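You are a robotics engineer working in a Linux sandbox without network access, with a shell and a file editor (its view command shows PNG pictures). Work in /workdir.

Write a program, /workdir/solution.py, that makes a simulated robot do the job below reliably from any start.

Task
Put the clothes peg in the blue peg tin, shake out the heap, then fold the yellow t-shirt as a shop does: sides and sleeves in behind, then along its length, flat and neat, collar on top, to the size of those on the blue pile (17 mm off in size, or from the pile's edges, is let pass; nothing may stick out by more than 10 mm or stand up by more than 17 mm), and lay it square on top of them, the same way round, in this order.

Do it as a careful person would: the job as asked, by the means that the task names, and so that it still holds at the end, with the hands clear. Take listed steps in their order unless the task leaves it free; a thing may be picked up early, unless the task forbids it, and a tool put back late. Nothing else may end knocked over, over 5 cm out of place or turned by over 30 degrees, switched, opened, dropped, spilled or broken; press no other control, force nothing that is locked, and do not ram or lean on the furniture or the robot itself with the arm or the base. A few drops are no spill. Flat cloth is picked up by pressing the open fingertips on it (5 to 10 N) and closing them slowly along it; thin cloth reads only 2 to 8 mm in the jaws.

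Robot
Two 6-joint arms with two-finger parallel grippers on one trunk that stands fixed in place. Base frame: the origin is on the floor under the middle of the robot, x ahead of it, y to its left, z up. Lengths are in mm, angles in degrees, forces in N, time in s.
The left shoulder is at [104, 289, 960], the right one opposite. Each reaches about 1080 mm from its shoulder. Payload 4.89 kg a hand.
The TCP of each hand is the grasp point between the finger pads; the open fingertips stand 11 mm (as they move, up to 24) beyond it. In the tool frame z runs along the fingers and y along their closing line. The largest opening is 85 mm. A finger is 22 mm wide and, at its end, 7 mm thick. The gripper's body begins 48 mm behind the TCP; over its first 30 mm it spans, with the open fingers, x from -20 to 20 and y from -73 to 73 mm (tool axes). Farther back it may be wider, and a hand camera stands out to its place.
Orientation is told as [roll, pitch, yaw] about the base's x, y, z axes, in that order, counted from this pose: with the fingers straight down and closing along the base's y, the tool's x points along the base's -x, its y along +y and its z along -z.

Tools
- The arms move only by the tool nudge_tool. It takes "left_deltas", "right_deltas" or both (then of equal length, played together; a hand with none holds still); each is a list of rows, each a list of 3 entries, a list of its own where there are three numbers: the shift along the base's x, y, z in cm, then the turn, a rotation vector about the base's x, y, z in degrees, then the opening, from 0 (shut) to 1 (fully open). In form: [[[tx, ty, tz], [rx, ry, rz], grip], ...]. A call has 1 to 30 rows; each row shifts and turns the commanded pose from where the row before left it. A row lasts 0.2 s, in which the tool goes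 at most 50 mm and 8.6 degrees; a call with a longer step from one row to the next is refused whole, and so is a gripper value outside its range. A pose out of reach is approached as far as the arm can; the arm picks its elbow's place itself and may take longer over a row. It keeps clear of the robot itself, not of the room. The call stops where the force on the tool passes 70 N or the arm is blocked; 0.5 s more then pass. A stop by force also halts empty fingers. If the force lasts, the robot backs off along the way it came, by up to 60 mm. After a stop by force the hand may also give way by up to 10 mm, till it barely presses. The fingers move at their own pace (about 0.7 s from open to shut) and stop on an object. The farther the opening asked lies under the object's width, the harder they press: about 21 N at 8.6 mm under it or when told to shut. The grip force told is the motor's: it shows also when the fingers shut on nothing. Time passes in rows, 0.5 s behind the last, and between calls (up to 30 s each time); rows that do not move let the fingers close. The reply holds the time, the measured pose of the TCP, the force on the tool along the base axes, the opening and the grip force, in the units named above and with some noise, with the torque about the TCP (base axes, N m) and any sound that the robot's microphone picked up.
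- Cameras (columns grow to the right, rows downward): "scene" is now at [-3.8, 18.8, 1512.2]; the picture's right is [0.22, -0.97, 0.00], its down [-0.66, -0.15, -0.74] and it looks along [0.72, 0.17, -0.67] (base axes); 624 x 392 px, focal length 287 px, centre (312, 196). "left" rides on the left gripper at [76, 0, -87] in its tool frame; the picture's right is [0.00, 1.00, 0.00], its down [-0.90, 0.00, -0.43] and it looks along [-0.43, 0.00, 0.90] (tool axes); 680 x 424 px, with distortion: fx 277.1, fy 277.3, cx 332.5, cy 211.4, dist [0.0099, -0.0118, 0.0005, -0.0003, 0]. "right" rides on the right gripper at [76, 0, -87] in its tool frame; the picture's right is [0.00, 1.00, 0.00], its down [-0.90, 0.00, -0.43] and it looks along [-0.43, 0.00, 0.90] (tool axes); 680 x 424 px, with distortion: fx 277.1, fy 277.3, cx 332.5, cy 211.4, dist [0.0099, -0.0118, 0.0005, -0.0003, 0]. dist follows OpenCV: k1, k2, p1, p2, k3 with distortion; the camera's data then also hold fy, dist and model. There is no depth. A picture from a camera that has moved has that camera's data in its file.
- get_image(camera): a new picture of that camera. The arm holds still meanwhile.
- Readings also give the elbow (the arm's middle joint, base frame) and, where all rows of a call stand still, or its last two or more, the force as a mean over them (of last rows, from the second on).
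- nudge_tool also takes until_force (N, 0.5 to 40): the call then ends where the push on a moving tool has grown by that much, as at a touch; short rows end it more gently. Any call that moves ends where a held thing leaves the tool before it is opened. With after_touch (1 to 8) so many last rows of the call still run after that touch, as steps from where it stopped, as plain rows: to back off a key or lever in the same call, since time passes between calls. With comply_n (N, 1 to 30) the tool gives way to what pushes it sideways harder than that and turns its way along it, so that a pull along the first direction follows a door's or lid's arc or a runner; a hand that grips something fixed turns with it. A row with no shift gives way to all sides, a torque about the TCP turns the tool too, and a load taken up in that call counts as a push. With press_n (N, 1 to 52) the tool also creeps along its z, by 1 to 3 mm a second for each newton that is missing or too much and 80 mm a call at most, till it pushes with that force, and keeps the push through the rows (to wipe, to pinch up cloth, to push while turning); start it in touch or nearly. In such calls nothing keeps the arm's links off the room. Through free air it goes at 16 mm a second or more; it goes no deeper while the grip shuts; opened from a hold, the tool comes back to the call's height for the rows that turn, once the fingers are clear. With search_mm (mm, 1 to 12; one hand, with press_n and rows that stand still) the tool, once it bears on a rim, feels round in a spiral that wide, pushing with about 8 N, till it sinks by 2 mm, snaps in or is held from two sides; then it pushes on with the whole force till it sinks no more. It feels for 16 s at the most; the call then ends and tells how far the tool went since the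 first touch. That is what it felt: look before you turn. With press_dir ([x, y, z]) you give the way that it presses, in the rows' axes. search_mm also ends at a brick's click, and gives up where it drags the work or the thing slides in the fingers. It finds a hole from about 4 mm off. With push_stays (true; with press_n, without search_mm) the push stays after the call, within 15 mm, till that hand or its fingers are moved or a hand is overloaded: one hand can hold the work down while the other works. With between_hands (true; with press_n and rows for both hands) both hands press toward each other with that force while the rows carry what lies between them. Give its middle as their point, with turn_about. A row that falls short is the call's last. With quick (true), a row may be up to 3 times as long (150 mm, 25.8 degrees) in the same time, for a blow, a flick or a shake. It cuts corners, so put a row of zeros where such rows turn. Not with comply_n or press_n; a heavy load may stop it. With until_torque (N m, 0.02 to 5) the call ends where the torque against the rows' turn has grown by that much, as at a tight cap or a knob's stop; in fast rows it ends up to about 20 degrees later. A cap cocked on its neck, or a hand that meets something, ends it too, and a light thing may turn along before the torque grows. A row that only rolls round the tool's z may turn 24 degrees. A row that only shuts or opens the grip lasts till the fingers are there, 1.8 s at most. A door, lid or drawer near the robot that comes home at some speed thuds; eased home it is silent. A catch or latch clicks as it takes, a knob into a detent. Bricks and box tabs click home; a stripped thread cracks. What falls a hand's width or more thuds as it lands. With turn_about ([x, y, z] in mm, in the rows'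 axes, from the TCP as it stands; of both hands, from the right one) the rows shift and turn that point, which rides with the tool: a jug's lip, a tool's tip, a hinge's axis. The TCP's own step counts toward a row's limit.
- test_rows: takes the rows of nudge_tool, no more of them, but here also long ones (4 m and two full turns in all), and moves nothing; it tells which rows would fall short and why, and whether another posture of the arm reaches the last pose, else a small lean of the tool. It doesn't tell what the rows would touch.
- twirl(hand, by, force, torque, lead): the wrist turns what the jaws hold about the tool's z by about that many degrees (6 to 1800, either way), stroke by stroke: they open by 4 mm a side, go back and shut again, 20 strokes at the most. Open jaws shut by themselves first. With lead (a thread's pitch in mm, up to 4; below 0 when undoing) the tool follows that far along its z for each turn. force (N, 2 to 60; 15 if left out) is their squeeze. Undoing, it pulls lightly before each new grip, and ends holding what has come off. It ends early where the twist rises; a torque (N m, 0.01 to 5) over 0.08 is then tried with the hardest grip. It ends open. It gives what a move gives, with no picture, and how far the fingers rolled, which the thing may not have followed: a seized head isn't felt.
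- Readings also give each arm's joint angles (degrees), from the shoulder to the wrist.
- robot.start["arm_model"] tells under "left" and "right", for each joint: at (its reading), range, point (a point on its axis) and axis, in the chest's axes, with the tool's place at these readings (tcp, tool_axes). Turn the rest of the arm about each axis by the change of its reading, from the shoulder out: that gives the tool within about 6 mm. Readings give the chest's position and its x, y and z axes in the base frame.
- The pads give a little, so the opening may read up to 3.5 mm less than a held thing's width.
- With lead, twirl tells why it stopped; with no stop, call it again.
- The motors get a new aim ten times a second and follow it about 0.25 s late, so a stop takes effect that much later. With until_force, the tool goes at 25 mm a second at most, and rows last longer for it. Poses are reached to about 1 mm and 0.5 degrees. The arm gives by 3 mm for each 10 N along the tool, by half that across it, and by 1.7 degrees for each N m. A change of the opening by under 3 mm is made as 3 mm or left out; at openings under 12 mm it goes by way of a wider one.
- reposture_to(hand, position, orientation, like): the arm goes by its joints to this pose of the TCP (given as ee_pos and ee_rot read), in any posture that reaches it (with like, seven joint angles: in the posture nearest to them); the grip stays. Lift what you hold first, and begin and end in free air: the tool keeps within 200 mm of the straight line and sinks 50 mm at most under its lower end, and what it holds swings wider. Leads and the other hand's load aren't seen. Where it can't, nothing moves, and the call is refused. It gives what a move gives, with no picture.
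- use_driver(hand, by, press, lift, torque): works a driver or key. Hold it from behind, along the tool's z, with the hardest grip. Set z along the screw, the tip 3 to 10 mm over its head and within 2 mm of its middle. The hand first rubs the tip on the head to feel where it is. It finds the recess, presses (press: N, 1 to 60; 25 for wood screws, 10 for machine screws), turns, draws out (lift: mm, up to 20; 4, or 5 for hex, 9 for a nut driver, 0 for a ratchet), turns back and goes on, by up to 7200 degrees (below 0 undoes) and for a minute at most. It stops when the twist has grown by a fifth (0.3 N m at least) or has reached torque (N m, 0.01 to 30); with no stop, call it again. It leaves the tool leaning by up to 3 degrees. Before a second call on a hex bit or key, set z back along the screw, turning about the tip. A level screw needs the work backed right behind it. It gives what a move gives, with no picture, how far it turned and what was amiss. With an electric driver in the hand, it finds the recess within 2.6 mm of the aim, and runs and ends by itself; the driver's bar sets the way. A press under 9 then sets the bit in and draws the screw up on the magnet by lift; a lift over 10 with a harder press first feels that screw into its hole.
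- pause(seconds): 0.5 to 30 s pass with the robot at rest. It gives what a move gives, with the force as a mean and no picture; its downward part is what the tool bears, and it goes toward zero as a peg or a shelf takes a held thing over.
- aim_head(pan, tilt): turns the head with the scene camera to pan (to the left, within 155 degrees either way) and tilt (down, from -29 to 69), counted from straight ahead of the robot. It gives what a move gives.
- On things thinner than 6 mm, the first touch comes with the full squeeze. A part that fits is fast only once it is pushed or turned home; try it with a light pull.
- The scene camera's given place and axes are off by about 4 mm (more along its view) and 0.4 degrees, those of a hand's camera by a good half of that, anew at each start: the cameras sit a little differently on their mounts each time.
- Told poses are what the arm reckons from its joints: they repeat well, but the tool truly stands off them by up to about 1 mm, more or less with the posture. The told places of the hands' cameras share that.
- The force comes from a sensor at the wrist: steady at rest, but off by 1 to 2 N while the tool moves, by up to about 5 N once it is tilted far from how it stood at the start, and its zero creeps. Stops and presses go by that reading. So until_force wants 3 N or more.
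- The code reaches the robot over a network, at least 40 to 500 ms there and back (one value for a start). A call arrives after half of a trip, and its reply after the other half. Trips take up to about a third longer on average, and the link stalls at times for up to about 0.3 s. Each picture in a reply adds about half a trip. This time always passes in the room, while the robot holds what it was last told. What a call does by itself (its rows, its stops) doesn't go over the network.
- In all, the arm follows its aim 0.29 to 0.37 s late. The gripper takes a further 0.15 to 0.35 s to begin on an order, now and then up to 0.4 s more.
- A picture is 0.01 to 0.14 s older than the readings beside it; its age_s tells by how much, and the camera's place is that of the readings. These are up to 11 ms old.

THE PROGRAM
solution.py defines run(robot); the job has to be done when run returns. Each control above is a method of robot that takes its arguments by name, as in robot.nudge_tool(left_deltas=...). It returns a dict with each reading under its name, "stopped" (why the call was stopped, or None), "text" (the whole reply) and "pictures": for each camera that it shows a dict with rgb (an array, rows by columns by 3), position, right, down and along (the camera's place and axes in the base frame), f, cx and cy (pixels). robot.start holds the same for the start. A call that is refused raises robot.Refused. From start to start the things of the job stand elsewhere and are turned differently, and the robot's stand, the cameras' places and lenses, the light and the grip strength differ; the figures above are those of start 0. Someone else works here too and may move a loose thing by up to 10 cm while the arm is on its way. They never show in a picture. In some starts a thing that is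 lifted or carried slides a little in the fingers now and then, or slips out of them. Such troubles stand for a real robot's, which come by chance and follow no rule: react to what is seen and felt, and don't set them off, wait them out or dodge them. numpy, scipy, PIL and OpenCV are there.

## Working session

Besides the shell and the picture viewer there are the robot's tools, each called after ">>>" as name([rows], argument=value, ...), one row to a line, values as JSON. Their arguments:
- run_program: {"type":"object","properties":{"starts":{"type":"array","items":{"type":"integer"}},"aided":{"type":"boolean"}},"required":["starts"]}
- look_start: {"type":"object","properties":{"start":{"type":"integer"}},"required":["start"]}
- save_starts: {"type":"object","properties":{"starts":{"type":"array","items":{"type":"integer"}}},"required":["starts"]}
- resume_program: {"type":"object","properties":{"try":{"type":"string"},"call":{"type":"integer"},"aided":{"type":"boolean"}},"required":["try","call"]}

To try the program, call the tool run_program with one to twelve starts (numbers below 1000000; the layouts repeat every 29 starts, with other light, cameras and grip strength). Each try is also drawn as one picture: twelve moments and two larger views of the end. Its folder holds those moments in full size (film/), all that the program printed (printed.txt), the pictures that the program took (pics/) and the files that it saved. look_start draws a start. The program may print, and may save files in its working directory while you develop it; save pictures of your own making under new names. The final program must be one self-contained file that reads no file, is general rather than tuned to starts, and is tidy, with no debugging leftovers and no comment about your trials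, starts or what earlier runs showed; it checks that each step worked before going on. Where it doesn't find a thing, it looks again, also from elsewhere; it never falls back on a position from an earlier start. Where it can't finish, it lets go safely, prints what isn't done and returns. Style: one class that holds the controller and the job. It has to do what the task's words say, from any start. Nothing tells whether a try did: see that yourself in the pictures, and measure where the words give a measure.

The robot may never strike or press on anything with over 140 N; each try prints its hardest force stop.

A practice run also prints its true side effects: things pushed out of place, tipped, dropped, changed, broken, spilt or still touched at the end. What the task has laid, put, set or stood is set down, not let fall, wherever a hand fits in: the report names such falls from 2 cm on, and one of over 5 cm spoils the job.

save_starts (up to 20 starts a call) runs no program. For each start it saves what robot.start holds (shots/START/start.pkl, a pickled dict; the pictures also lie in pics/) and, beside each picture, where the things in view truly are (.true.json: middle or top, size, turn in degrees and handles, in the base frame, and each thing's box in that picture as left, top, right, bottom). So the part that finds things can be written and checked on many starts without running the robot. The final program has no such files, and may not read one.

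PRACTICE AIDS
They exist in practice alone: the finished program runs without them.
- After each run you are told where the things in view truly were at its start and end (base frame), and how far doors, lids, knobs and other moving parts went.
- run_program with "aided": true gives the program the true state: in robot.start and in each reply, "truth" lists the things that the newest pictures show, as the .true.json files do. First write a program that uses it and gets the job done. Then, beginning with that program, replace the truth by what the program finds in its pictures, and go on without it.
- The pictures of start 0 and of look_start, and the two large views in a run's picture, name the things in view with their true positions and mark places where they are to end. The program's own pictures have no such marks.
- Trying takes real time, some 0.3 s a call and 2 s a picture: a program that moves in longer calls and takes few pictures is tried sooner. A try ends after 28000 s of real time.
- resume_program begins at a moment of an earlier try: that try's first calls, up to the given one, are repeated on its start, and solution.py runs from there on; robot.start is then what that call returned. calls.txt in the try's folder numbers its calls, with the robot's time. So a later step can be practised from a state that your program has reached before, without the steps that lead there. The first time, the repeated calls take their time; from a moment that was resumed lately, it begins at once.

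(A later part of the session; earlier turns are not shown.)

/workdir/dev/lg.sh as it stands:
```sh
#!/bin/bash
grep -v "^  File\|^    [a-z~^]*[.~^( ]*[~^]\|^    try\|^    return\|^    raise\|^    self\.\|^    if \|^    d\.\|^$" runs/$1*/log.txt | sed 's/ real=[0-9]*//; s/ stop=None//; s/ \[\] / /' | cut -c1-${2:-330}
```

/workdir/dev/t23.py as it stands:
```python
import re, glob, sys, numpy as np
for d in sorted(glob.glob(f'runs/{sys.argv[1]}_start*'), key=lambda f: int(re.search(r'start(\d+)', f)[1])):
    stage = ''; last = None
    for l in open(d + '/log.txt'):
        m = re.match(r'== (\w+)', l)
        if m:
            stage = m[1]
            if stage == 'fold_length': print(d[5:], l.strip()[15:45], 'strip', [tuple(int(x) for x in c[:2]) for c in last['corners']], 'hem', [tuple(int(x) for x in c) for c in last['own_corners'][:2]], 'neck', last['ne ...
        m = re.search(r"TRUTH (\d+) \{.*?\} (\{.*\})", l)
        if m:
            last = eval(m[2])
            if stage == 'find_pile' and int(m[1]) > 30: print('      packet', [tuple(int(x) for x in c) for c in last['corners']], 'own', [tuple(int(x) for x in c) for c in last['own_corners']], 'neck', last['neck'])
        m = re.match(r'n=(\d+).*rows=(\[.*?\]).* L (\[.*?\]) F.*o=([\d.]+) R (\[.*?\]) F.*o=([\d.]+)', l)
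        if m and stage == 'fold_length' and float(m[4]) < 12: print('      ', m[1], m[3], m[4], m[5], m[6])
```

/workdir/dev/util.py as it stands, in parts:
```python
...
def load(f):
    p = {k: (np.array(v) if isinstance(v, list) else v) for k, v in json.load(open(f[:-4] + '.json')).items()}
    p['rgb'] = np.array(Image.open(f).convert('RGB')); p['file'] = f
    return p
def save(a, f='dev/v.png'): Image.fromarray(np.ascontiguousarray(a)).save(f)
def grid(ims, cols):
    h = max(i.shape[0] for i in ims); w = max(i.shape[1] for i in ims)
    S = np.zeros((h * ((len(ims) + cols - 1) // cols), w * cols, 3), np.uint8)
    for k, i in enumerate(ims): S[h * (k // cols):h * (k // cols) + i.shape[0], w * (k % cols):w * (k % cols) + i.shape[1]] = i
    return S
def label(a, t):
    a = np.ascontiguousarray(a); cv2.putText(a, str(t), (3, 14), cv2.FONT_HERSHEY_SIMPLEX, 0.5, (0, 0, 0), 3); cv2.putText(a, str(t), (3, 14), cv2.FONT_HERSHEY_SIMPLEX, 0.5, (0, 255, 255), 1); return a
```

View /workdir/dev/v.png

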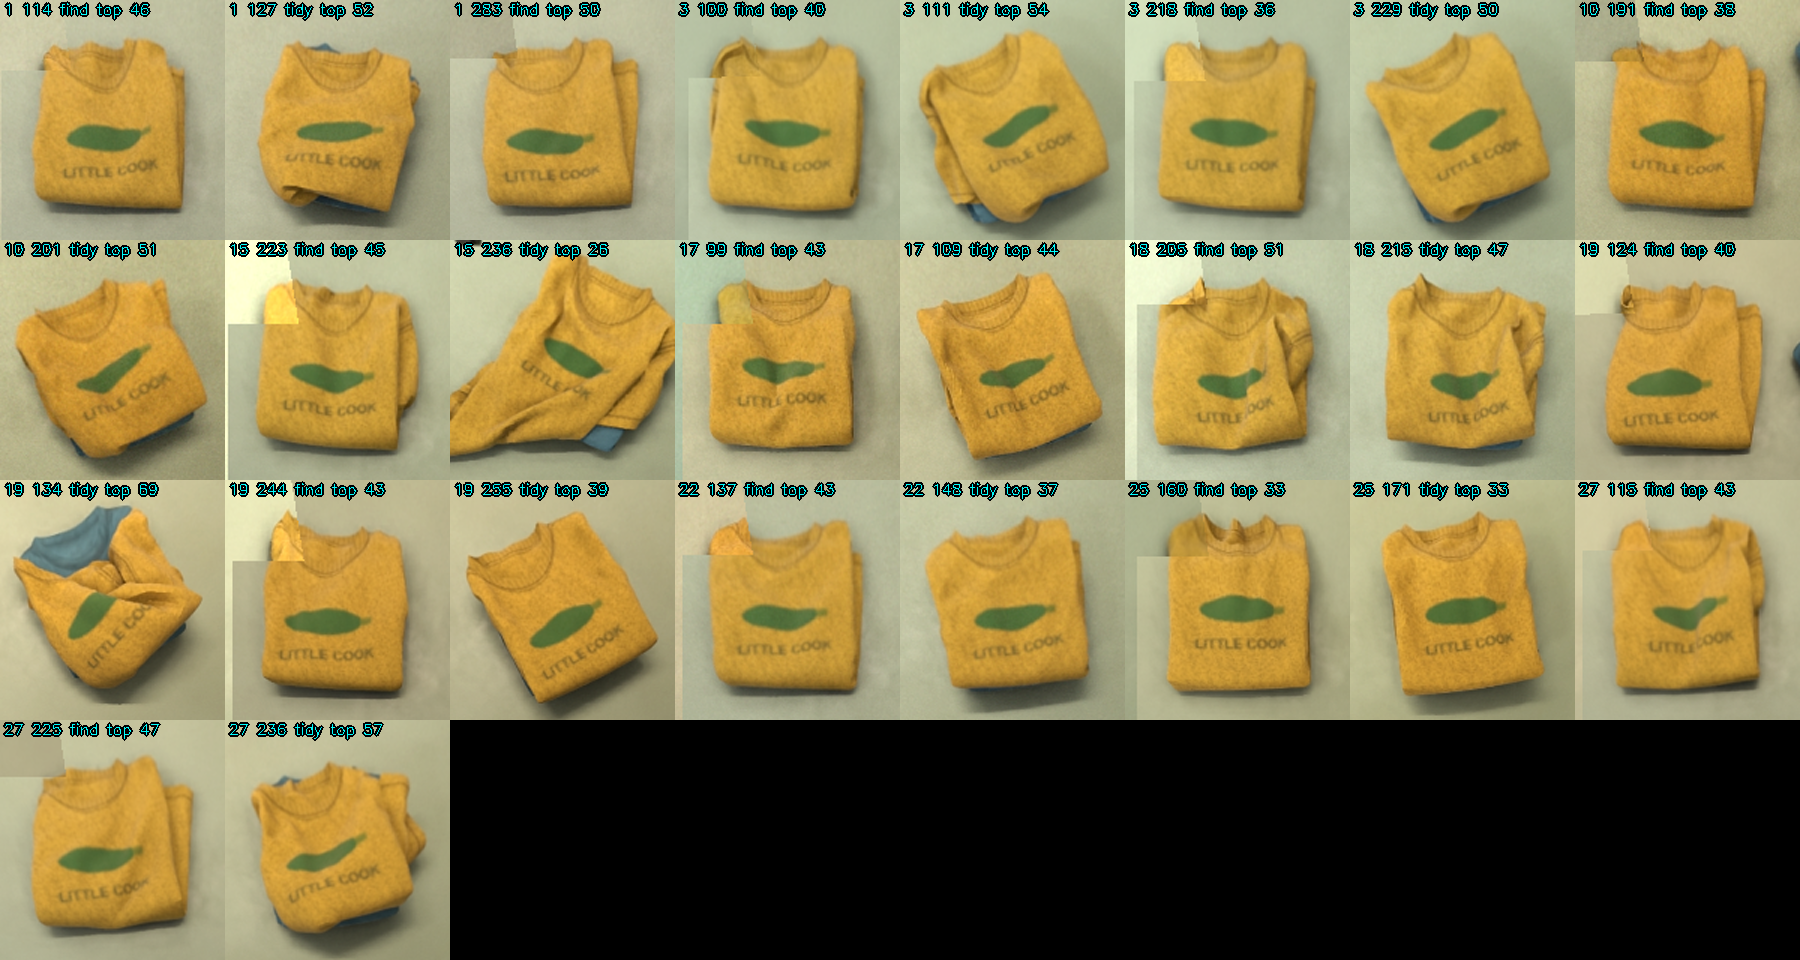

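```bash
cd /workdir && cat > dev/sn.py <<'EOF'
# scene snaps in stages: sn.py RUN stage-regex scale cols x0 x1 y0 y1 [starts]
import sys,re; sys.path.insert(0,'/workdir')
exec(open('dev/util.py').read()); exec(open('dev/src.py').read())
rows=[]
x0,x1,y0,y1 = map(int, sys.argv[5:9])
for d in sorted(glob.glob(f'runs/{sys.argv[1]}_start*'), key=lambda f: int(re.search(r'start(\d+)', f)[1])):
    s = d.split('start')[1]
    if len(sys.argv) > 9 and s not in sys.argv[9].split(','): continue
    log = open(d + '/log.txt').read().split('\n')
    stage = ''; spans = []
    for l in log:
        m = re.match(r'== (\w+)', l)
        if m and not m[1].startswith('see_'): stage = m[1]
        m = re.match(r'n=(\d+) t=([\d.]+)', l)
        if m: spans.append((float(m[2]), stage))
    calls = open(d + '/calls.txt').read()
    for f in sorted(glob.glob(d + '/pics/*_scene.png')):
        j = json.load(open(f[:-4] + '.json'))
        t = j.get('time_s')
        if t is None: print(j.keys()); raise SystemExit
        st = [x for tt, x in spans if tt <= t + 0.3]
        if not st or not re.search(sys.argv[2], st[-1]): continue
        im = cv2.imread(f)[y0:y1, x0:x1, ::-1]
        rows.append(label(cv2.resize(im, None, fx=float(sys.argv[3]), fy=float(sys.argv[3]), interpolation=cv2.INTER_CUBIC), f"{s} {f[-13:-10]} {st[-1][:6]}"))
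save(grid(rows,int(sys.argv[4])))
EOF
cat dev/util.py; cat runs/032_start27/pics/253_scene.json; sed -n 205,240p runs/032_start27/calls.txt | cut -c1-120
```

```text
import json, glob, numpy as np, cv2
from PIL import Image
def load(f):
    p = {k: (np.array(v) if isinstance(v, list) else v) for k, v in json.load(open(f[:-4] + '.json')).items()}
    p['rgb'] = np.array(Image.open(f).convert('RGB')); p['file'] = f
    return p
def save(a, f='dev/v.png'): Image.fromarray(np.ascontiguousarray(a)).save(f)
def grid(ims, cols):
    h = max(i.shape[0] for i in ims); w = max(i.shape[1] for i in ims)
    S = np.zeros((h * ((len(ims) + cols - 1) // cols), w * cols, 3), np.uint8)
    for k, i in enumerate(ims): S[h * (k // cols):h * (k // cols) + i.shape[0], w * (k % cols):w * (k % cols) + i.shape[1]] = i
    return S
def label(a, t):
    a = np.ascontiguousarray(a); cv2.putText(a, str(t), (3, 14), cv2.FONT_HERSHEY_SIMPLEX, 0.5, (0, 0, 0), 3); cv2.putText(a, str(t), (3, 14), cv2.FONT_HERSHEY_SIMPLEX, 0.5, (0, 255, 255), 1); return a
{"position": [5.9, 8.0, 1534.2], "right": [0.0861, -0.9963, 0.0], "down": [-0.468, -0.0405, -0.8828], "along": [0.8795, 0.076, -0.4698], "f": 307.4, "cx": 312.0, "cy": 196.0, "age_s": 0.089}205 467.6 s get_image
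206 470.7 s nudge_tool
207 476.9 s nudge_tool
208 482.1 s nudge_tool
209 485.3 s nudge_tool
210 488.7 s nudge_tool
211 488.8 s get_image
212 488.9 s get_image
213 494.2 s nudge_tool
214 497.4 s nudge_tool
215 497.5 s get_image
216 499.9 s nudge_tool
217 499.9 s get_image
218 506.8 s nudge_tool
219 510.0 s nudge_tool
220 513.5 s nudge_tool
221 517.2 s nudge_tool
222 517.3 s get_image
223 520.4 s nudge_tool
224 520.4 s get_image
225 520.5 s get_image
226 523.7 s nudge_tool
227 526.5 s nudge_tool
228 526.5 s get_image
229 529.9 s nudge_tool
230 536.8 s nudge_tool
231 537.9 s nudge_tool
232 537.9 s get_image
233 540.7 s nudge_tool
234 544.3 s nudge_tool
235 546.2 s nudge_tool
236 546.3 s get_image
237 547.3 s nudge_tool
238 548.4 s aim_head
239 550.9 s nudge_tool
240 551.0 s get_image
```

```bash
cd /workdir && cat > dev/sn.py <<'EOF'
# snaps in stages: sn.py RUN stage-regex camera scale cols x0 x1 y0 y1 [starts]
import sys,re; sys.path.insert(0,'/workdir')
exec(open('dev/util.py').read())
rows=[]
cam = sys.argv[3]; scale = float(sys.argv[4]); cols = int(sys.argv[5])
x0,x1,y0,y1 = map(int, sys.argv[6:10])
for d in sorted(glob.glob(f'runs/{sys.argv[1]}_start*'), key=lambda f: int(re.search(r'start(\d+)', f)[1])):
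    s = d.split('start')[1]
    if len(sys.argv) > 10 and s not in sys.argv[10].split(','): continue
    stage = ''; spans = []
    for l in open(d + '/log.txt').read().split('\n'):
        m = re.match(r'== (\w+)', l)
        if m and not m[1].startswith('see_'): stage = m[1]
        m = re.match(r'n=(\d+) t=([\d.]+)', l)
        if m: spans.append((float(m[2]), stage))
    gets = [l.split() for l in open(d + '/calls.txt') if 'get_image' in l]
    pics = [f for f in sorted(glob.glob(d + '/pics/*.png')) if '/000_' not in f]
    gets = gets[len(gets) - len(pics):]
    for g, f in zip(gets, pics):
        t = float(g[1])
        st = [x for tt, x in spans if tt <= t + 0.05]
        if not re.search(cam, f) or not st or not re.search(sys.argv[2], st[-1]): continue
        im = cv2.imread(f)[y0:y1, x0:x1, ::-1]
        rows.append(label(cv2.resize(im, None, fx=scale, fy=scale, interpolation=cv2.INTER_CUBIC), f"{s} {g[0]} {st[-1][:6]}"))
save(grid(rows,cols))
EOF
python dev/sn.py 032 fold_length scene 2.2 6 250 400 220 370 1,3,17,19,25,27,20
```

```text
(no output)
```

View /workdir/dev/v.png

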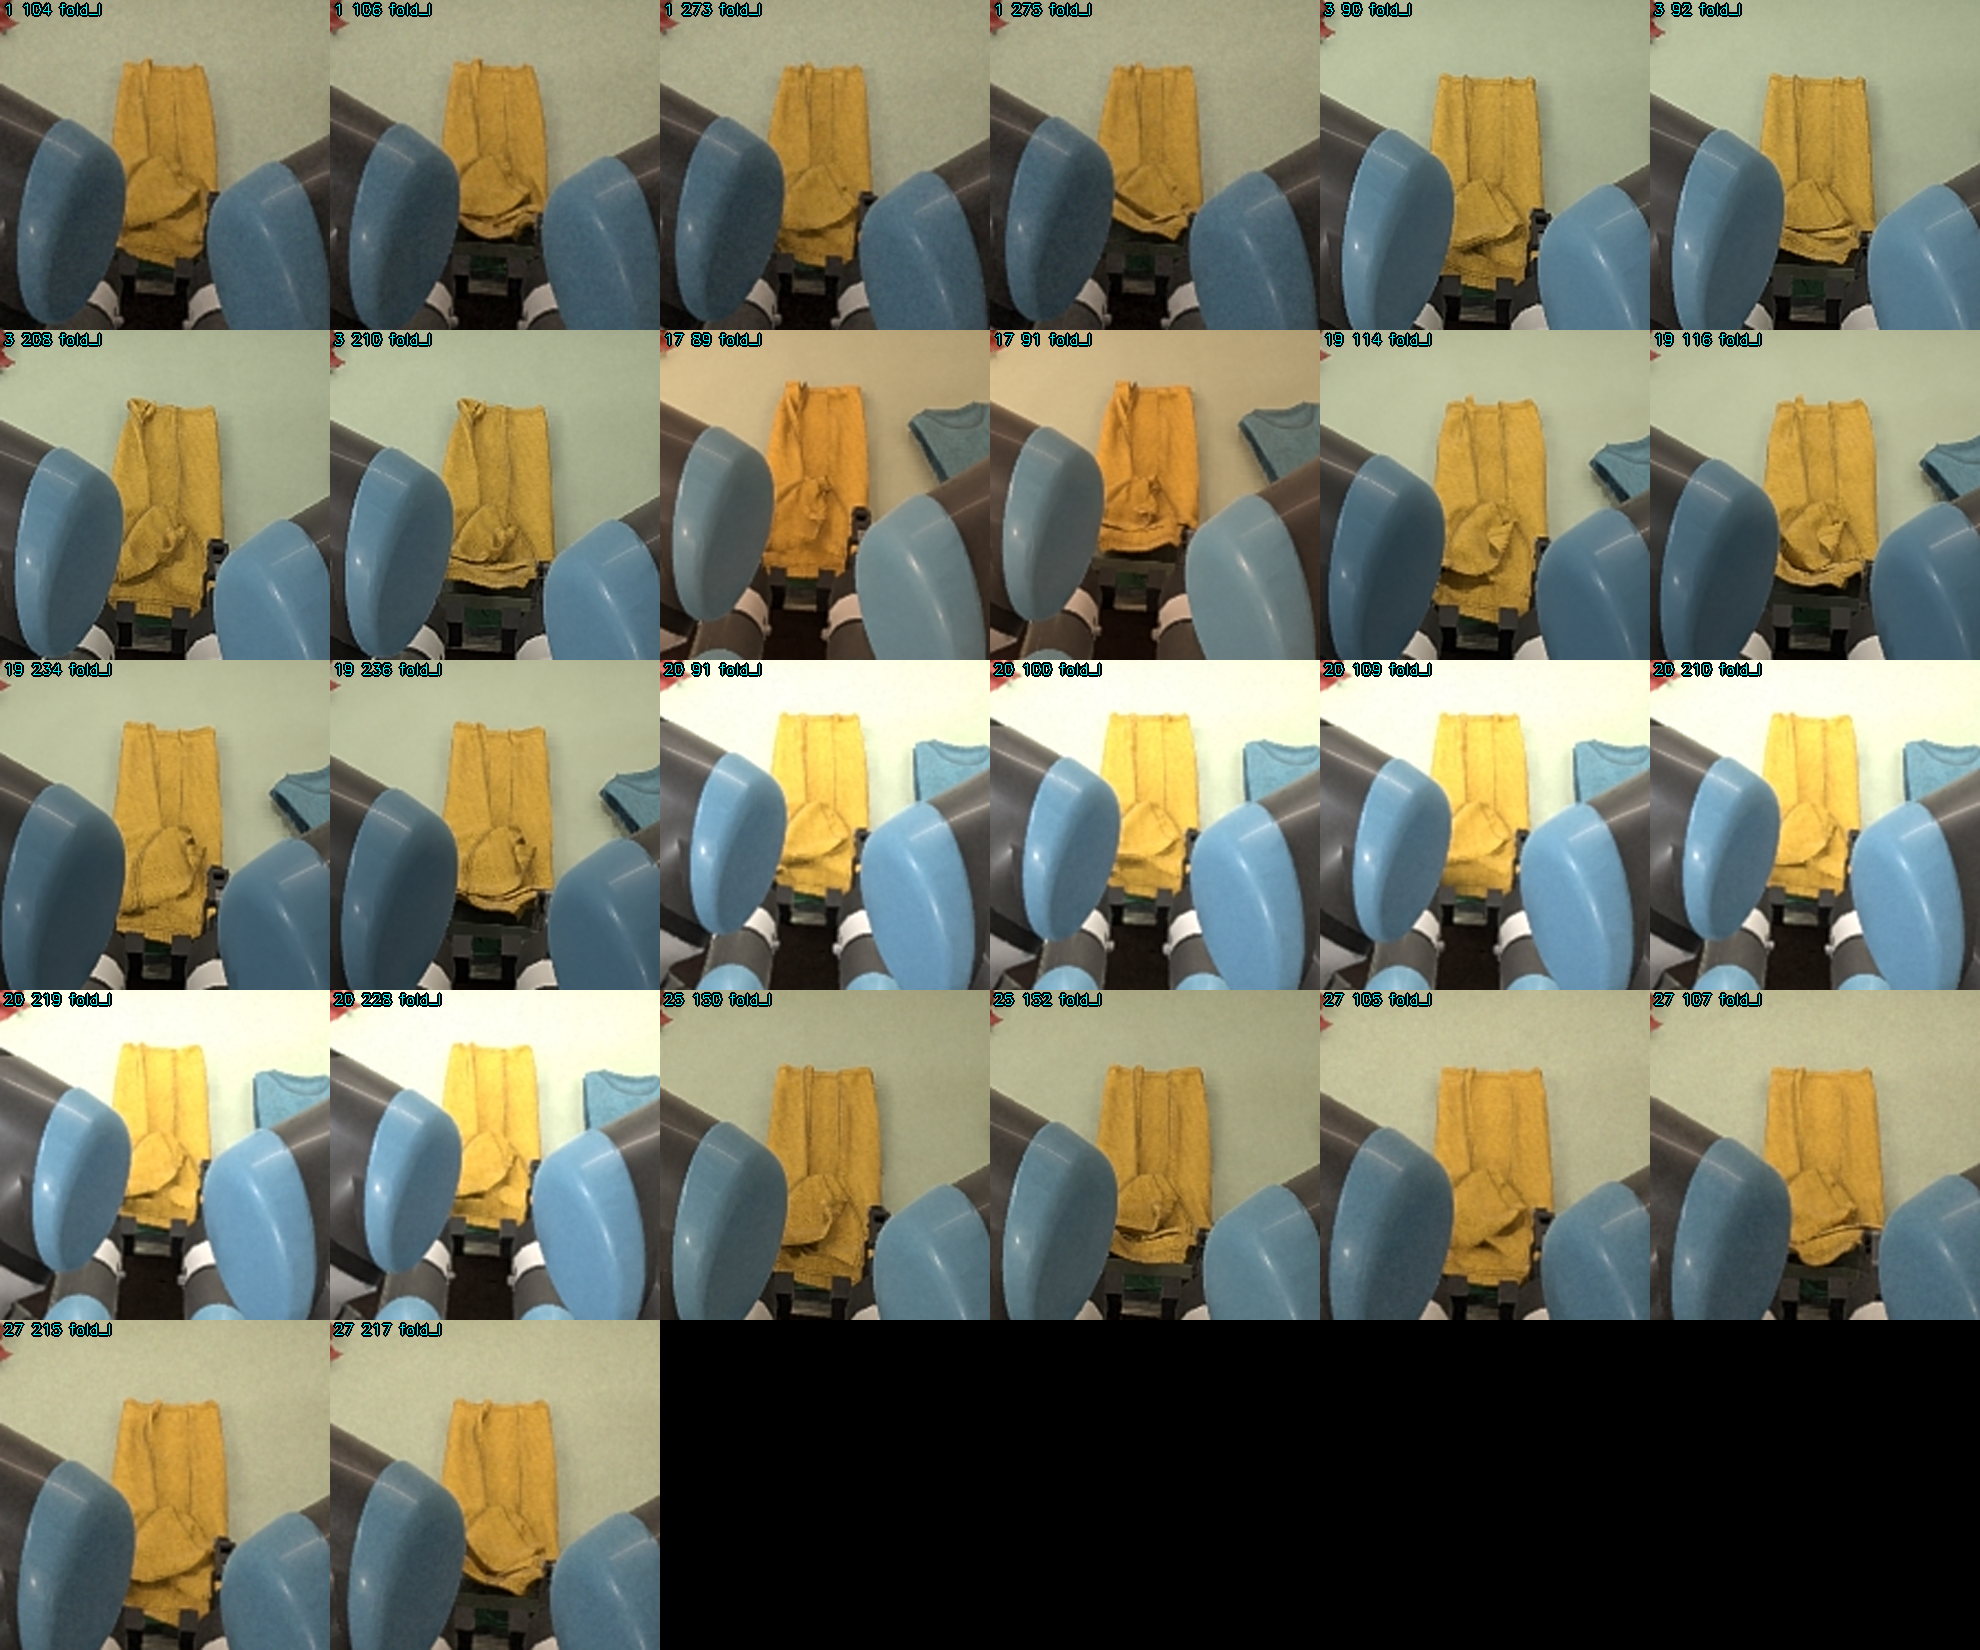

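```bash
cd /workdir && cat dev/stg.py | head -30; python dev/stg.py 032 fold_second_side 1.5 10 520 1020 -110 160
```

```text
import sys,re; sys.path.insert(0,'/workdir')
exec(open('dev/util.py').read())
# python dev/stg.py RUN stage-regex scale cols x0 x1 y0 y1
run, pat, sc, cols = sys.argv[1], sys.argv[2], float(sys.argv[3]), int(sys.argv[4]); x0, x1, y0, y1 = map(int, sys.argv[5:9])
rows=[]
for f in sorted(glob.glob(f'runs/{run}_start*/look_*.npz'), key=lambda f: (int(re.search(r'start(\d+)', f)[1]), f)):
    z=np.load(f)
    if not re.search(pat, str(z['stage'])): continue
    im=z['im'].astype(np.float32); im=np.clip(im*min(2.2,200/np.median(im[z['cloth']][:,0])),0,255).astype(np.uint8)
    im=cv2.resize(im[(x0-500)//2:(x1-500)//2,(y0+640)//2:(y1+640)//2][::-1,::-1],None,fx=sc,fy=sc,interpolation=cv2.INTER_CUBIC if sc > 1 else cv2.INTER_AREA)
    rows.append(label(im, re.search(r'start(\d+)', f)[1] + ' ' + f[-7:-4]))
save(grid(rows,cols))
```

View /workdir/dev/v.png

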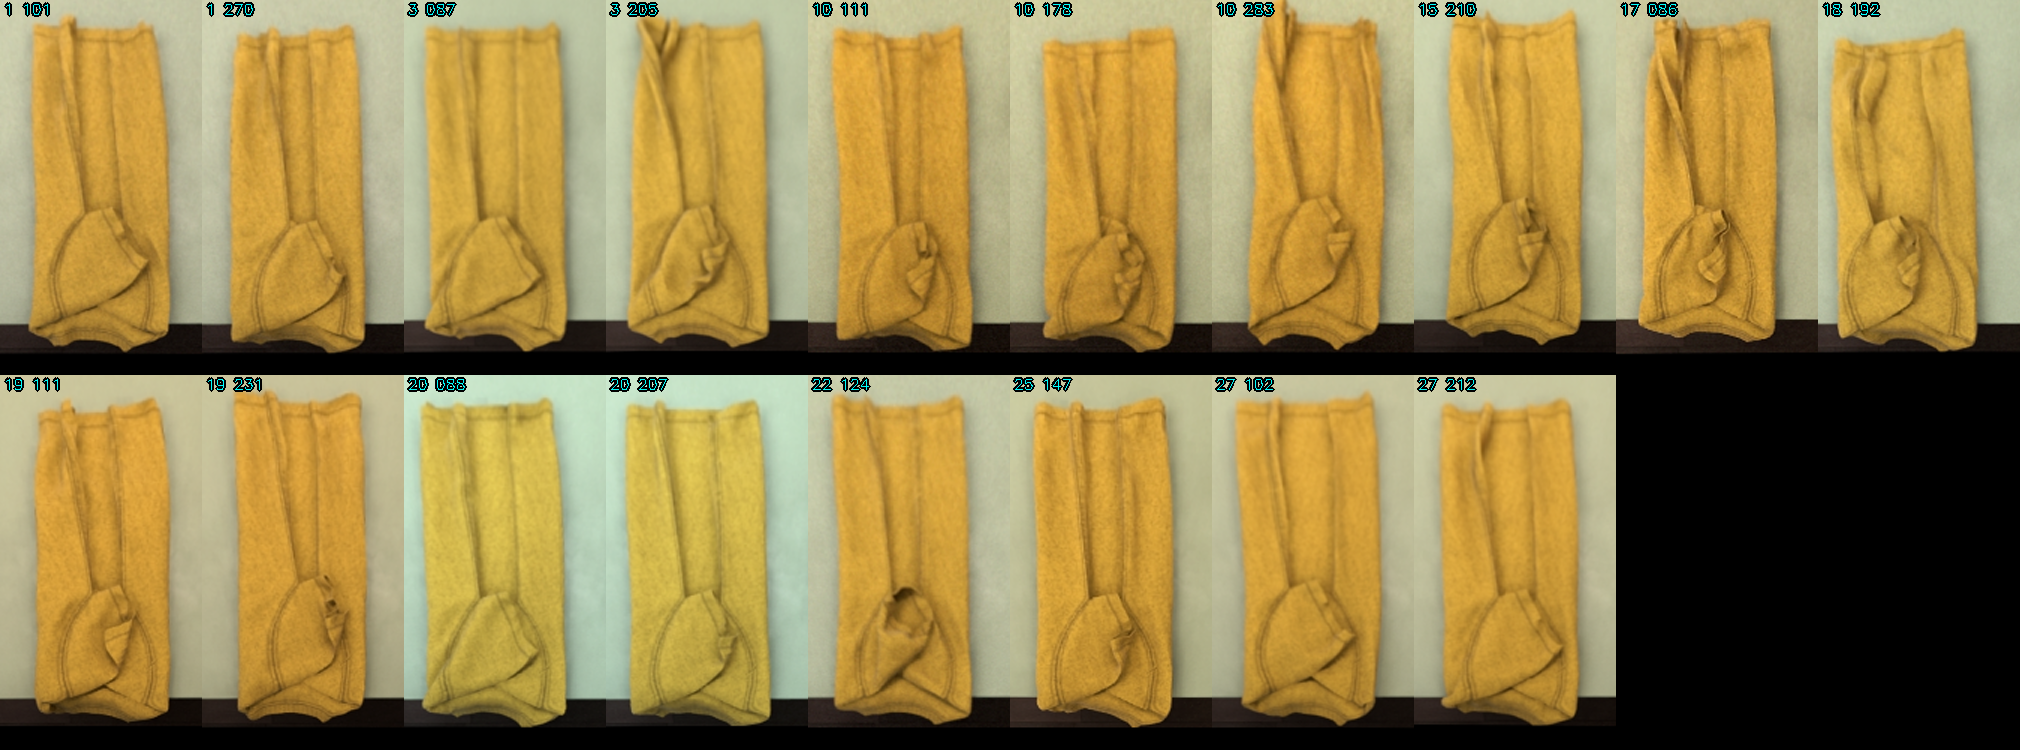

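```bash
cd /workdir && cat > dev/t24.py <<'EOF'
import sys,re,glob
import numpy as np
for d in sorted(glob.glob(f'runs/{sys.argv[1]}_start*'), key=lambda f: int(re.search(r'start(\d+)', f)[1])):
    s = d.split('start')[1]; stage=''; out=[]
    for l in open(d + '/log.txt').read().split('\n'):
        m = re.match(r'== (\w+)', l)
        if m and not m[1].startswith('see_') and m[1] not in ('lift_packet','lay_packet'):
            stage = m[1]
            if stage in ('fold_length','lay_on_pile'): out.append(f'\n{s} {stage[:6]} ' + re.sub(r"\['#', ", '', l.split(' ',2)[2])[:32])
        m = re.match(r'n=(\d+) .* L \[(.*?)\] F\[(.*?)\] o=([\d.]+) R \[(.*?)\] F\[(.*?)\] o=([\d.]+)', l)
        if m and stage in ('fold_length','lay_on_pile') and min(float(m[4]), float(m[7])) < 15:
            out.append(f'n{m[1]}:{m[4]}/{m[7]}')
    print(*out, end='')
EOF
python dev/t24.py 032; echo; python dev/t23.py 032 | cut -c1-200
```

```text
1 fold_l [552.3, 21.6, 181.5]] {} t=223 n105:2.0/1.7 n107:2.0/1.7 
1 lay_on [925.2, 24.6, -0.3], 228.54] {}  n116:4.8/5.6 n118:4.8/5.6 n119:4.5/5.3 n121:25.5/5.3 n122:25.5/5.3 
1 fold_l [542.1, 31.6, 180.8]] {} t=647 n274:1.7/2.8 n276:1.7/2.5 
1 lay_on [909.4, 23.7, 1.8], 226.58] {} t n285:4.8/3.9 n287:4.5/3.9 n288:4.5/3.9 n290:25.5/3.9
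3 fold_l [548.8, 32.3, 181.2]] {} t=214 n91:3.2/3.6 n93:3.2/3.2 
3 lay_on [932.2, 40.1, -0.5], 230.43] {}  n102:3.6/6.4 n104:3.6/6.4 n105:3.2/6.0 n106:3.2/6.0 
3 fold_l [556.3, 36.7, 179.8]] {} t=511 n209:2.4/3.2 n211:2.4/3.2 
3 lay_on [935.6, 33.3, -0.9], 229.98] {}  n220:5.6/7.6 n222:5.6/6.8 n223:5.2/6.4 n224:5.2/6.8
10 fold_l [545.0, 25.9, 181.7]] {} t=263 n115:1.6/2.9 n117:0.0/2.9 
10 fold_l [537.3, 24.0, 180.3]] {} t=419 n182:3.5/3.2 n184:3.5/2.9 
10 lay_on [911.6, 17.5, -1.2], 228.66] {}  n193:4.5/4.0 n195:4.5/4.0 n196:4.0/4.0
15 fold_l [561.3, 22.7, 180.4]] {} t=519 n214:2.0/2.0 n216:2.0/2.0 
15 lay_on [935.0, 18.1, -4.2], 221.16] {}  n225:4.8/2.8 n227:4.8/2.8 n228:4.8/2.8 n230:25.6/2.8 n231:25.6/2.8
17 fold_l [557.3, 33.5, 179.4]] {} t=201 n90:2.3/2.3 n92:2.3/2.3 
17 lay_on [943.9, 30.6, -1.1], 226.45] {}  n101:6.5/5.6 n103:5.6/5.2 n104:5.6/5.2
18 fold_l [537.6, 32.4, 181.9]] {} t=474 n196:2.0/2.4 n198:2.0/2.4 
18 lay_on [918.3, 37.0, -0.7], 226.39] {}  n207:5.2/4.4 n209:5.2/4.4 n210:5.2/4.4
19 fold_l [550.5, 19.8, 180.4]] {} t=274 n115:1.6/2.4 n117:1.6/1.9 
19 lay_on [928.1, -4.4, -5.1], 219.44] {}  n126:4.5/2.4 n128:4.5/2.4 n129:4.5/2.4 
19 fold_l [561.3, 23.8, 180.6]] {} t=579 n235:1.9/1.6 n237:1.9/1.3 
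19 lay_on [945.5, 28.6, -1.2], 231.99] {}  n246:6.4/4.5 n248:6.4/4.5 n249:6.4/4.5 n250:6.4/4.5
20 fold_l [549.9, 31.3, 182.2]] {} t=204 n92:0.0/2.9 
20 fold_l [549.6, 31.5, 182.2]] {} t=226 n101:0.0/2.3 
20 fold_l [549.4, 31.3, 182.2]] {} t=249 n110:0.0/2.3 
20 fold_l [546.1, 30.4, 181.7]] {} t=515 n211:0.0/2.9 
20 fold_l [545.1, 29.3, 181.9]] {} t=539 n220:0.0/2.9 
20 fold_l [546.1, 29.0, 182.1]] {} t=561 n229:0.0/3.2
22 fold_l [553.4, 29.6, 181.1]] {} t=297 n128:2.0/3.6 n130:2.0/3.2 
22 lay_on [936.3, 40.3, 3.8], 232.1] {} t= n139:8.0/5.2 n141:6.4/5.2 n142:6.4/4.8 n143:6.4/4.8
25 fold_l [549.9, 33.3, 181.0]] {} t=336 n151:4.5/3.2 n153:3.5/3.2 
25 lay_on [935.5, 39.1, 0.6], 236.22] {} t n162:6.4/5.1 n164:6.1/4.8 n165:6.1/4.8 n166:6.1/4.8
27 fold_l [551.4, 22.7, 181.9]] {} t=224 n106:2.0/2.0 n108:2.0/2.0 
27 fold_l [541.7, 29.1, 181.1]] {} t=488 n216:2.0/3.2 n218:2.0/2.9 
27 lay_on [912.3, 24.1, 3.5], 225.3] {} t= n227:4.9/3.5 n229:4.9/3.5 n230:4.9/3.5 n231:4.9/3.5
032_start1 ['#', [552.3, 21.6, 181.5]] {} strip [(581, 121), (575, -56), (981, -44), (984, 114)] hem [(976, 77, 753), (970, 13, 750)] neck [569.0, 46.0, 729.0]
       105 [577.1, 98.9, 791.8] 2.0 [581.0, -51.6, 791.3] 1.7
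       107 [898.7, 107.7, 788.1] 2.0 [900.1, -42.6, 788.1] 1.7
      packet [(705, 111, 761), (697, -67, 751), (883, -70, 754), (917, 100, 751)] own [(891, 60, 752), (879, -9, 745), (796, 42, 762), (732, 50, 752)] neck [908.0, 49.0, 764.0]
032_start1 ['#', [542.1, 31.6, 180.8]] {} strip [(567, 118), (564, -49), (978, -41), (970, 111)] hem [(963, 70, 763), (967, 20, 752)] neck [568.0, 39.0, 714.0]
       274 [578.4, 104.7, 792.5] 1.7 [580.8, -40.5, 791.8] 2.8
       276 [878.8, 109.9, 789.4] 1.7 [878.2, -36.0, 789.0] 2.5
      packet [(686, 102, 762), (690, -74, 745), (877, -80, 744), (892, 106, 753)] own [(872, 14, 752), (875, -15, 749), (800, 60, 764), (704, 38, 758)] neck [892.0, 50.0, 754.0]
032_start3 ['#', [548.8, 32.3, 181.2]] {} strip [(579, 130), (563, -48), (973, -49), (973, 128)] hem [(970, 82, 760), (971, 11, 754)] neck [571.0, 42.0, 717.0]
       91 [581.5, 105.9, 790.8] 3.2 [584.3, -40.0, 790.2] 3.6
       93 [886.9, 111.8, 788.3] 3.2 [887.4, -34.9, 786.6] 3.2
      packet [(706, 130, 756), (699, -45, 768), (914, -47, 750), (908, 127, 761)] own [(884, 74, 754), (877, 2, 746), (832, 62, 748), (751, 117, 767)] neck [922.0, 49.0, 742.0]
032_start3 ['#', [556.3, 36.7, 179.8]] {} strip [(577, 127), (569, -55), (982, -43), (978, 116)] hem [(978, 116, 756), (970, 22, 758)] neck [572.0, 42.0, 724.0]
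       209 [585.6, 111.2, 791.7] 2.4 [583.9, -37.2, 789.9] 3.2
       211 [901.0, 110.4, 788.5] 2.4 [897.2, -39.9, 787.0] 3.2
      packet [(701, -50, 760), (921, -55, 751), (918, 124, 757), (715, 127, 762)] own [(900, 92, 754), (878, 2, 749), (843, 4, 749), (787, 98, 750)] neck [924.0, 40.0, 742.0]
032_start10 ['#', [545.0, 25.9, 181.7]] {} strip [(567, 122), (560, -53), (976, -40), (971, 127)] hem [(967, 71, 758), (964, 16, 754)] neck [572.0, 39.0, 712.0]
       115 [576.6, 103.8, 790.5] 1.6 [581.1, -44.4, 791.5] 2.9
       117 [867.6, 113.3, 807.5] 0.0 [869.2, -35.1, 809.2] 2.9
032_start10 ['#', [537.3, 24.0, 180.3]] {} strip [(571, 116), (563, -50), (973, -52), (957, 118)] hem [(951, 74, 760), (970, 6, 751)] neck [571.0, 35.0, 710.0]
       182 [580.5, 96.9, 790.6] 3.5 [582.2, -44.5, 790.9] 3.2
       184 [867.6, 98.6, 787.8] 3.5 [867.0, -41.4, 788.1] 2.9
      packet [(694, 114, 753), (684, -66, 767), (865, -80, 743), (891, 120, 753)] own [(862, 44, 750), (870, -21, 747), (790, 69, 758), (806, 52, 752)] neck [900.0, 42.0, 742.0]
032_start15 ['#', [561.3, 22.7, 180.4]] {} strip [(584, 114), (574, -54), (989, -52), (997, 111)] hem [(987, 67, 754), (980, 4, 747)] neck [577.0, 41.0, 730.0]
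       214 [584.4, 98.2, 790.6] 2.0 [584.7, -45.5, 791.4] 2.0
       216 [909.4, 101.2, 787.2] 2.0 [907.6, -43.6, 788.0] 2.0
      packet [(710, -52, 750), (909, -62, 750), (921, 119, 756), (725, 124, 759)] own [(904, 67, 750), (890, 2, 746), (769, -56, 744), (782, 66, 749)] neck [923.0, 37.0, 752.0]
032_start17 ['#', [557.3, 33.5, 179.4]] {} strip [(581, 126), (569, -50), (986, -47), (981, 103)] hem [(976, 102, 761), (972, 23, 748)] neck [573.0, 33.0, 723.0]
       90 [586.6, 109.5, 789.9] 2.3 [585.2, -35.5, 791.4] 2.3
       92 [901.2, 106.1, 786.7] 2.3 [898.1, -39.4, 788.5] 2.3
      packet [(721, 122, 745), (721, -58, 756), (925, -55, 751), (923, 121, 755)] own [(892, 104, 746), (886, 16, 745), (790, 45, 747), (786, 123, 756)] neck [933.0, 34.0, 742.0]
032_start18 ['#', [537.6, 32.4, 181.9]] {} strip [(571, 124), (562, -50), (969, -37), (962, 131)] hem [(954, 94, 751), (966, 3, 747)] neck [569.0, 40.0, 711.0]
       196 [574.9, 115.3, 791.2] 2.0 [581.2, -34.5, 792.8] 2.4
       198 [871.5, 125.2, 787.9] 2.0 [873.5, -25.7, 790.4] 2.4
      packet [(693, 133, 763), (707, -57, 756), (887, -57, 742), (876, 134, 756)] own [(881, 80, 752), (887, -17, 747), (788, 16, 745), (749, 94, 755)] neck [899.0, 52.0, 755.0]
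032_start19 ['#', [550.5, 19.8, 180.4]] {} strip [(573, 107), (573, -61), (983, -51), (975, 110)] hem [(969, 73, 763), (971, 13, 758)] neck [569.0, 42.0, 719.0]
       115 [580.2, 97.4, 791.3] 1.6 [582.4, -49.6, 792.6] 2.4
       117 [891.7, 100.0, 787.9] 1.6 [892.0, -48.2, 788.3] 1.9
      packet [(706, -77, 757), (894, -91, 742), (910, 91, 755), (707, 100, 763)] own [(900, 34, 760), (893, -29, 751), (791, 3, 745), (733, 38, 748)] neck [910.0, 43.0, 757.0]
032_start19 ['#', [561.3, 23.8, 180.6]] {} strip [(574, 113), (577, -47), (988, -51), (993, 116)] hem [(990, 73, 758), (977, 17, 748)] neck [571.0, 51.0, 731.0]
       235 [580.2, 95.0, 790.8] 1.9 [581.4, -41.2, 792.8] 1.6
       237 [912.5, 98.2, 787.6] 1.9 [911.3, -37.6, 788.1] 1.3
      packet [(720, 120, 776), (710, -52, 758), (913, -43, 756), (932, 102, 766)] own [(908, 70, 754), (891, 20, 746), (810, 52, 758), (772, 55, 752)] neck [922.0, 52.0, 747.0]
032_start20 ['#', [549.9, 31.3, 182.2]] {} strip [(579, 131), (569, -54), (978, -40), (970, 132)] hem [(970, 88, 757), (966, 17, 763)] neck [572.0, 43.0, 718.0]
       92 [574.0, 108.9, 791.9] 0.0 [580.0, -38.3, 792.6] 2.9
032_start20 ['#', [549.6, 31.5, 182.2]] {} strip [(577, 126), (570, -55), (978, -40), (970, 132)] hem [(970, 88, 757), (966, 17, 763)] neck [573.0, 41.0, 718.0]
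       101 [573.8, 108.5, 791.3] 0.0 [579.9, -39.2, 792.0] 2.3
032_start20 ['#', [549.4, 31.3, 182.2]] {} strip [(577, 125), (571, -56), (978, -40), (970, 132)] hem [(970, 88, 757), (966, 17, 763)] neck [574.0, 41.0, 717.0]
       110 [573.8, 108.8, 791.2] 0.0 [579.6, -39.3, 791.5] 2.3
032_start20 ['#', [546.1, 30.4, 181.7]] {} strip [(571, 122), (562, -56), (977, -47), (977, 128)] hem [(978, 85, 756), (961, 16, 753)] neck [569.0, 37.0, 715.0]
       211 [575.4, 107.9, 790.8] 0.0 [579.8, -42.6, 791.0] 2.9
032_start20 ['#', [545.1, 29.3, 181.9]] {} strip [(570, 118), (567, -63), (977, -47), (977, 128)] hem [(978, 86, 756), (961, 16, 753)] neck [570.0, 36.0, 716.0]
       220 [574.4, 106.6, 791.0] 0.0 [579.7, -45.4, 791.4] 2.9
032_start20 ['#', [546.1, 29.0, 182.1]] {} strip [(570, 118), (567, -64), (977, -47), (977, 128)] hem [(978, 86, 756), (961, 16, 753)] neck [571.0, 36.0, 716.0]
       229 [574.4, 107.2, 791.0] 0.0 [579.4, -45.1, 791.5] 3.2
032_start22 ['#', [553.4, 29.6, 181.1]] {} strip [(575, 127), (568, -52), (983, -45), (984, 130)] hem [(983, 83, 762), (975, 19, 752)] neck [570.0, 42.0, 725.0]
       128 [578.5, 104.2, 791.9] 2.0 [581.2, -40.8, 790.8] 3.6
       130 [898.4, 110.9, 789.0] 2.0 [897.4, -34.3, 787.2] 3.2
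      packet [(714, 122, 765), (702, -52, 753), (920, -45, 761), (907, 129, 757)] own [(895, 57, 751), (884, 2, 748), (820, 72, 762), (744, 108, 754)] neck [915.0, 47.0, 742.0]
032_start25 ['#', [549.9, 33.3, 181.0]] {} strip [(573, 118), (557, -39), (975, -44), (973, 130)] hem [(973, 78, 756), (966, 16, 757)] neck [570.0, 45.0, 714.0]
       151 [579.8, 108.0, 791.0] 4.5 [581.6, -41.2, 790.8] 3.2
       153 [893.1, 114.1, 787.2] 3.5 [892.2, -35.6, 787.3] 3.2
      packet [(700, 126, 746), (708, -58, 759), (922, -42, 748), (908, 123, 745)] own [(877, 75, 750), (875, 13, 751), (846, 88, 761), (836, 68, 753)] neck [922.0, 44.0, 758.0]
032_start27 ['#', [551.4, 22.7, 181.9]] {} strip [(578, 118), (574, -50), (980, -56), (980, 126)] hem [(979, 81, 751), (979, -5, 748)] neck [568.0, 41.0, 724.0]
       106 [577.7, 98.3, 790.5] 2.0 [581.9, -41.2, 793.3] 2.0
       108 [895.0, 108.7, 787.2] 2.0 [895.4, -31.5, 788.6] 2.0
      packet [(700, 122, 760), (710, -63, 761), (902, -52, 764), (904, 118, 766)] own [(888, 89, 750), (888, -9, 746), (801, -10, 757), (754, 94, 750)] neck [918.0, 46.0, 742.0]
032_start27 ['#', [541.7, 29.1, 181.1]] {} strip [(580, 122), (563, -50), (970, -49), (972, 121)] hem [(966, 67, 752), (970, 5, 747)] neck [567.0, 47.0, 714.0]
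       216 [579.2, 102.9, 790.7] 2.0 [582.5, -43.0, 792.3] 3.2
       218 [875.2, 108.5, 788.4] 2.0 [876.1, -38.1, 789.5] 2.9
      packet [(686, 104, 763), (699, -82, 753), (865, -93, 748), (885, 111, 747)] own [(876, 29, 750), (872, -39, 746), (794, 55, 755), (722, 18, 763)] neck [891.0, 59.0, 755.0]
```

```bash
cd /workdir; grep -n "^==\|ERROR" runs/032_start23/log.txt | cut -c1-150 | head -50; cat runs/032_start23/printed.txt | tail -12 | cut -c1-600
```

```text
2:== stow_peg [] {} t=0
6:== take_peg [[[908.8, 443.6], 15.31, 68.98, 153.43]] {} t=2
12:== set_peg_down [[[917.0, 539.0], 91.0, 123.0, 180.0]] {} t=13
19:== find_pile [] {} t=25
27:== shake_out ['#'] {} t=36
70:== lay_by_hem ['#', [[754.7, -10.8], [894.3, 169.7]], np.False_] {} t=144
88:== shake_out ['#'] {} t=181
109:== shake_out ['#'] {} t=237
121:   ERROR shake_out a move was cut short: stopped in row 5 (right hand): the held thing left the tool; the commanded pose is now the measured one
122:== let_go [] {} t=269
131:== lay_by_hem ['#', [[1178.2, 99.0], [976.6, 129.5]], np.False_] {} t=286
133:   ERROR lay_by_hem the cloth is out of reach
134:== let_go [] {} t=286
140:== lay_by_hem ['#', [[1177.6, 99.8], [977.5, 130.0]], np.False_] {} t=290
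142:   ERROR lay_by_hem the cloth is out of reach
143:== let_go [] {} t=290
149:== shake_out ['#'] {} t=294
157:   ERROR shake_out the fingers caught no cloth
158:== let_go [] {} t=311
164:== shake_out ['#'] {} t=317
172:   ERROR shake_out the fingers caught no cloth
173:== let_go [] {} t=334
179:== lay_by_hem ['#', [[1176.9, 102.2], [978.8, 131.7]], np.False_] {} t=341
181:   ERROR lay_by_hem the cloth is out of reach
182:== let_go [] {} t=341
188:== lay_by_hem ['#', [[1177.7, 101.8], [979.6, 132.1]], np.False_] {} t=345
190:   ERROR lay_by_hem the cloth is out of reach
191:== let_go [] {} t=345
197:== shake_out ['#'] {} t=349
201:   ERROR shake_out the cloth is out of reach
202:== let_go [] {} t=354
208:== lay_by_hem ['#', [[1178.2, 102.0], [978.6, 131.9]], np.False_] {} t=359
210:   ERROR lay_by_hem the cloth is out of reach
211:== let_go [] {} t=359
217:== lay_by_hem ['#', [[1177.5, 103.0], [979.3, 132.2]], np.False_] {} t=363
219:   ERROR lay_by_hem the cloth is out of reach
220:== let_go [] {} t=363
226:== shake_out ['#'] {} t=368
230:   ERROR shake_out the cloth is out of reach
231:== let_go [] {} t=373
237:== shake_out ['#'] {} t=378
241:   ERROR shake_out the cloth is out of reach
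242:== let_go [] {} t=383
248:== lay_by_hem ['#', [[1177.9, 99.5], [976.5, 131.3]], np.False_] {} t=388
250:   ERROR lay_by_hem the cloth is out of reach
251:== let_go [] {} t=388
257:== lay_by_hem ['#', [[1177.9, 99.6], [976.5, 131.3]], np.False_] {} t=392
259:   ERROR lay_by_hem the cloth is out of reach
260:== let_go [] {} t=392
266:== shake_out ['#'] {} t=397
FAILED let_go TimeoutError()
t=701 eheehheehhehheehhehhehheeeeeeeeeeeeeeeeeeeeeeeee
```

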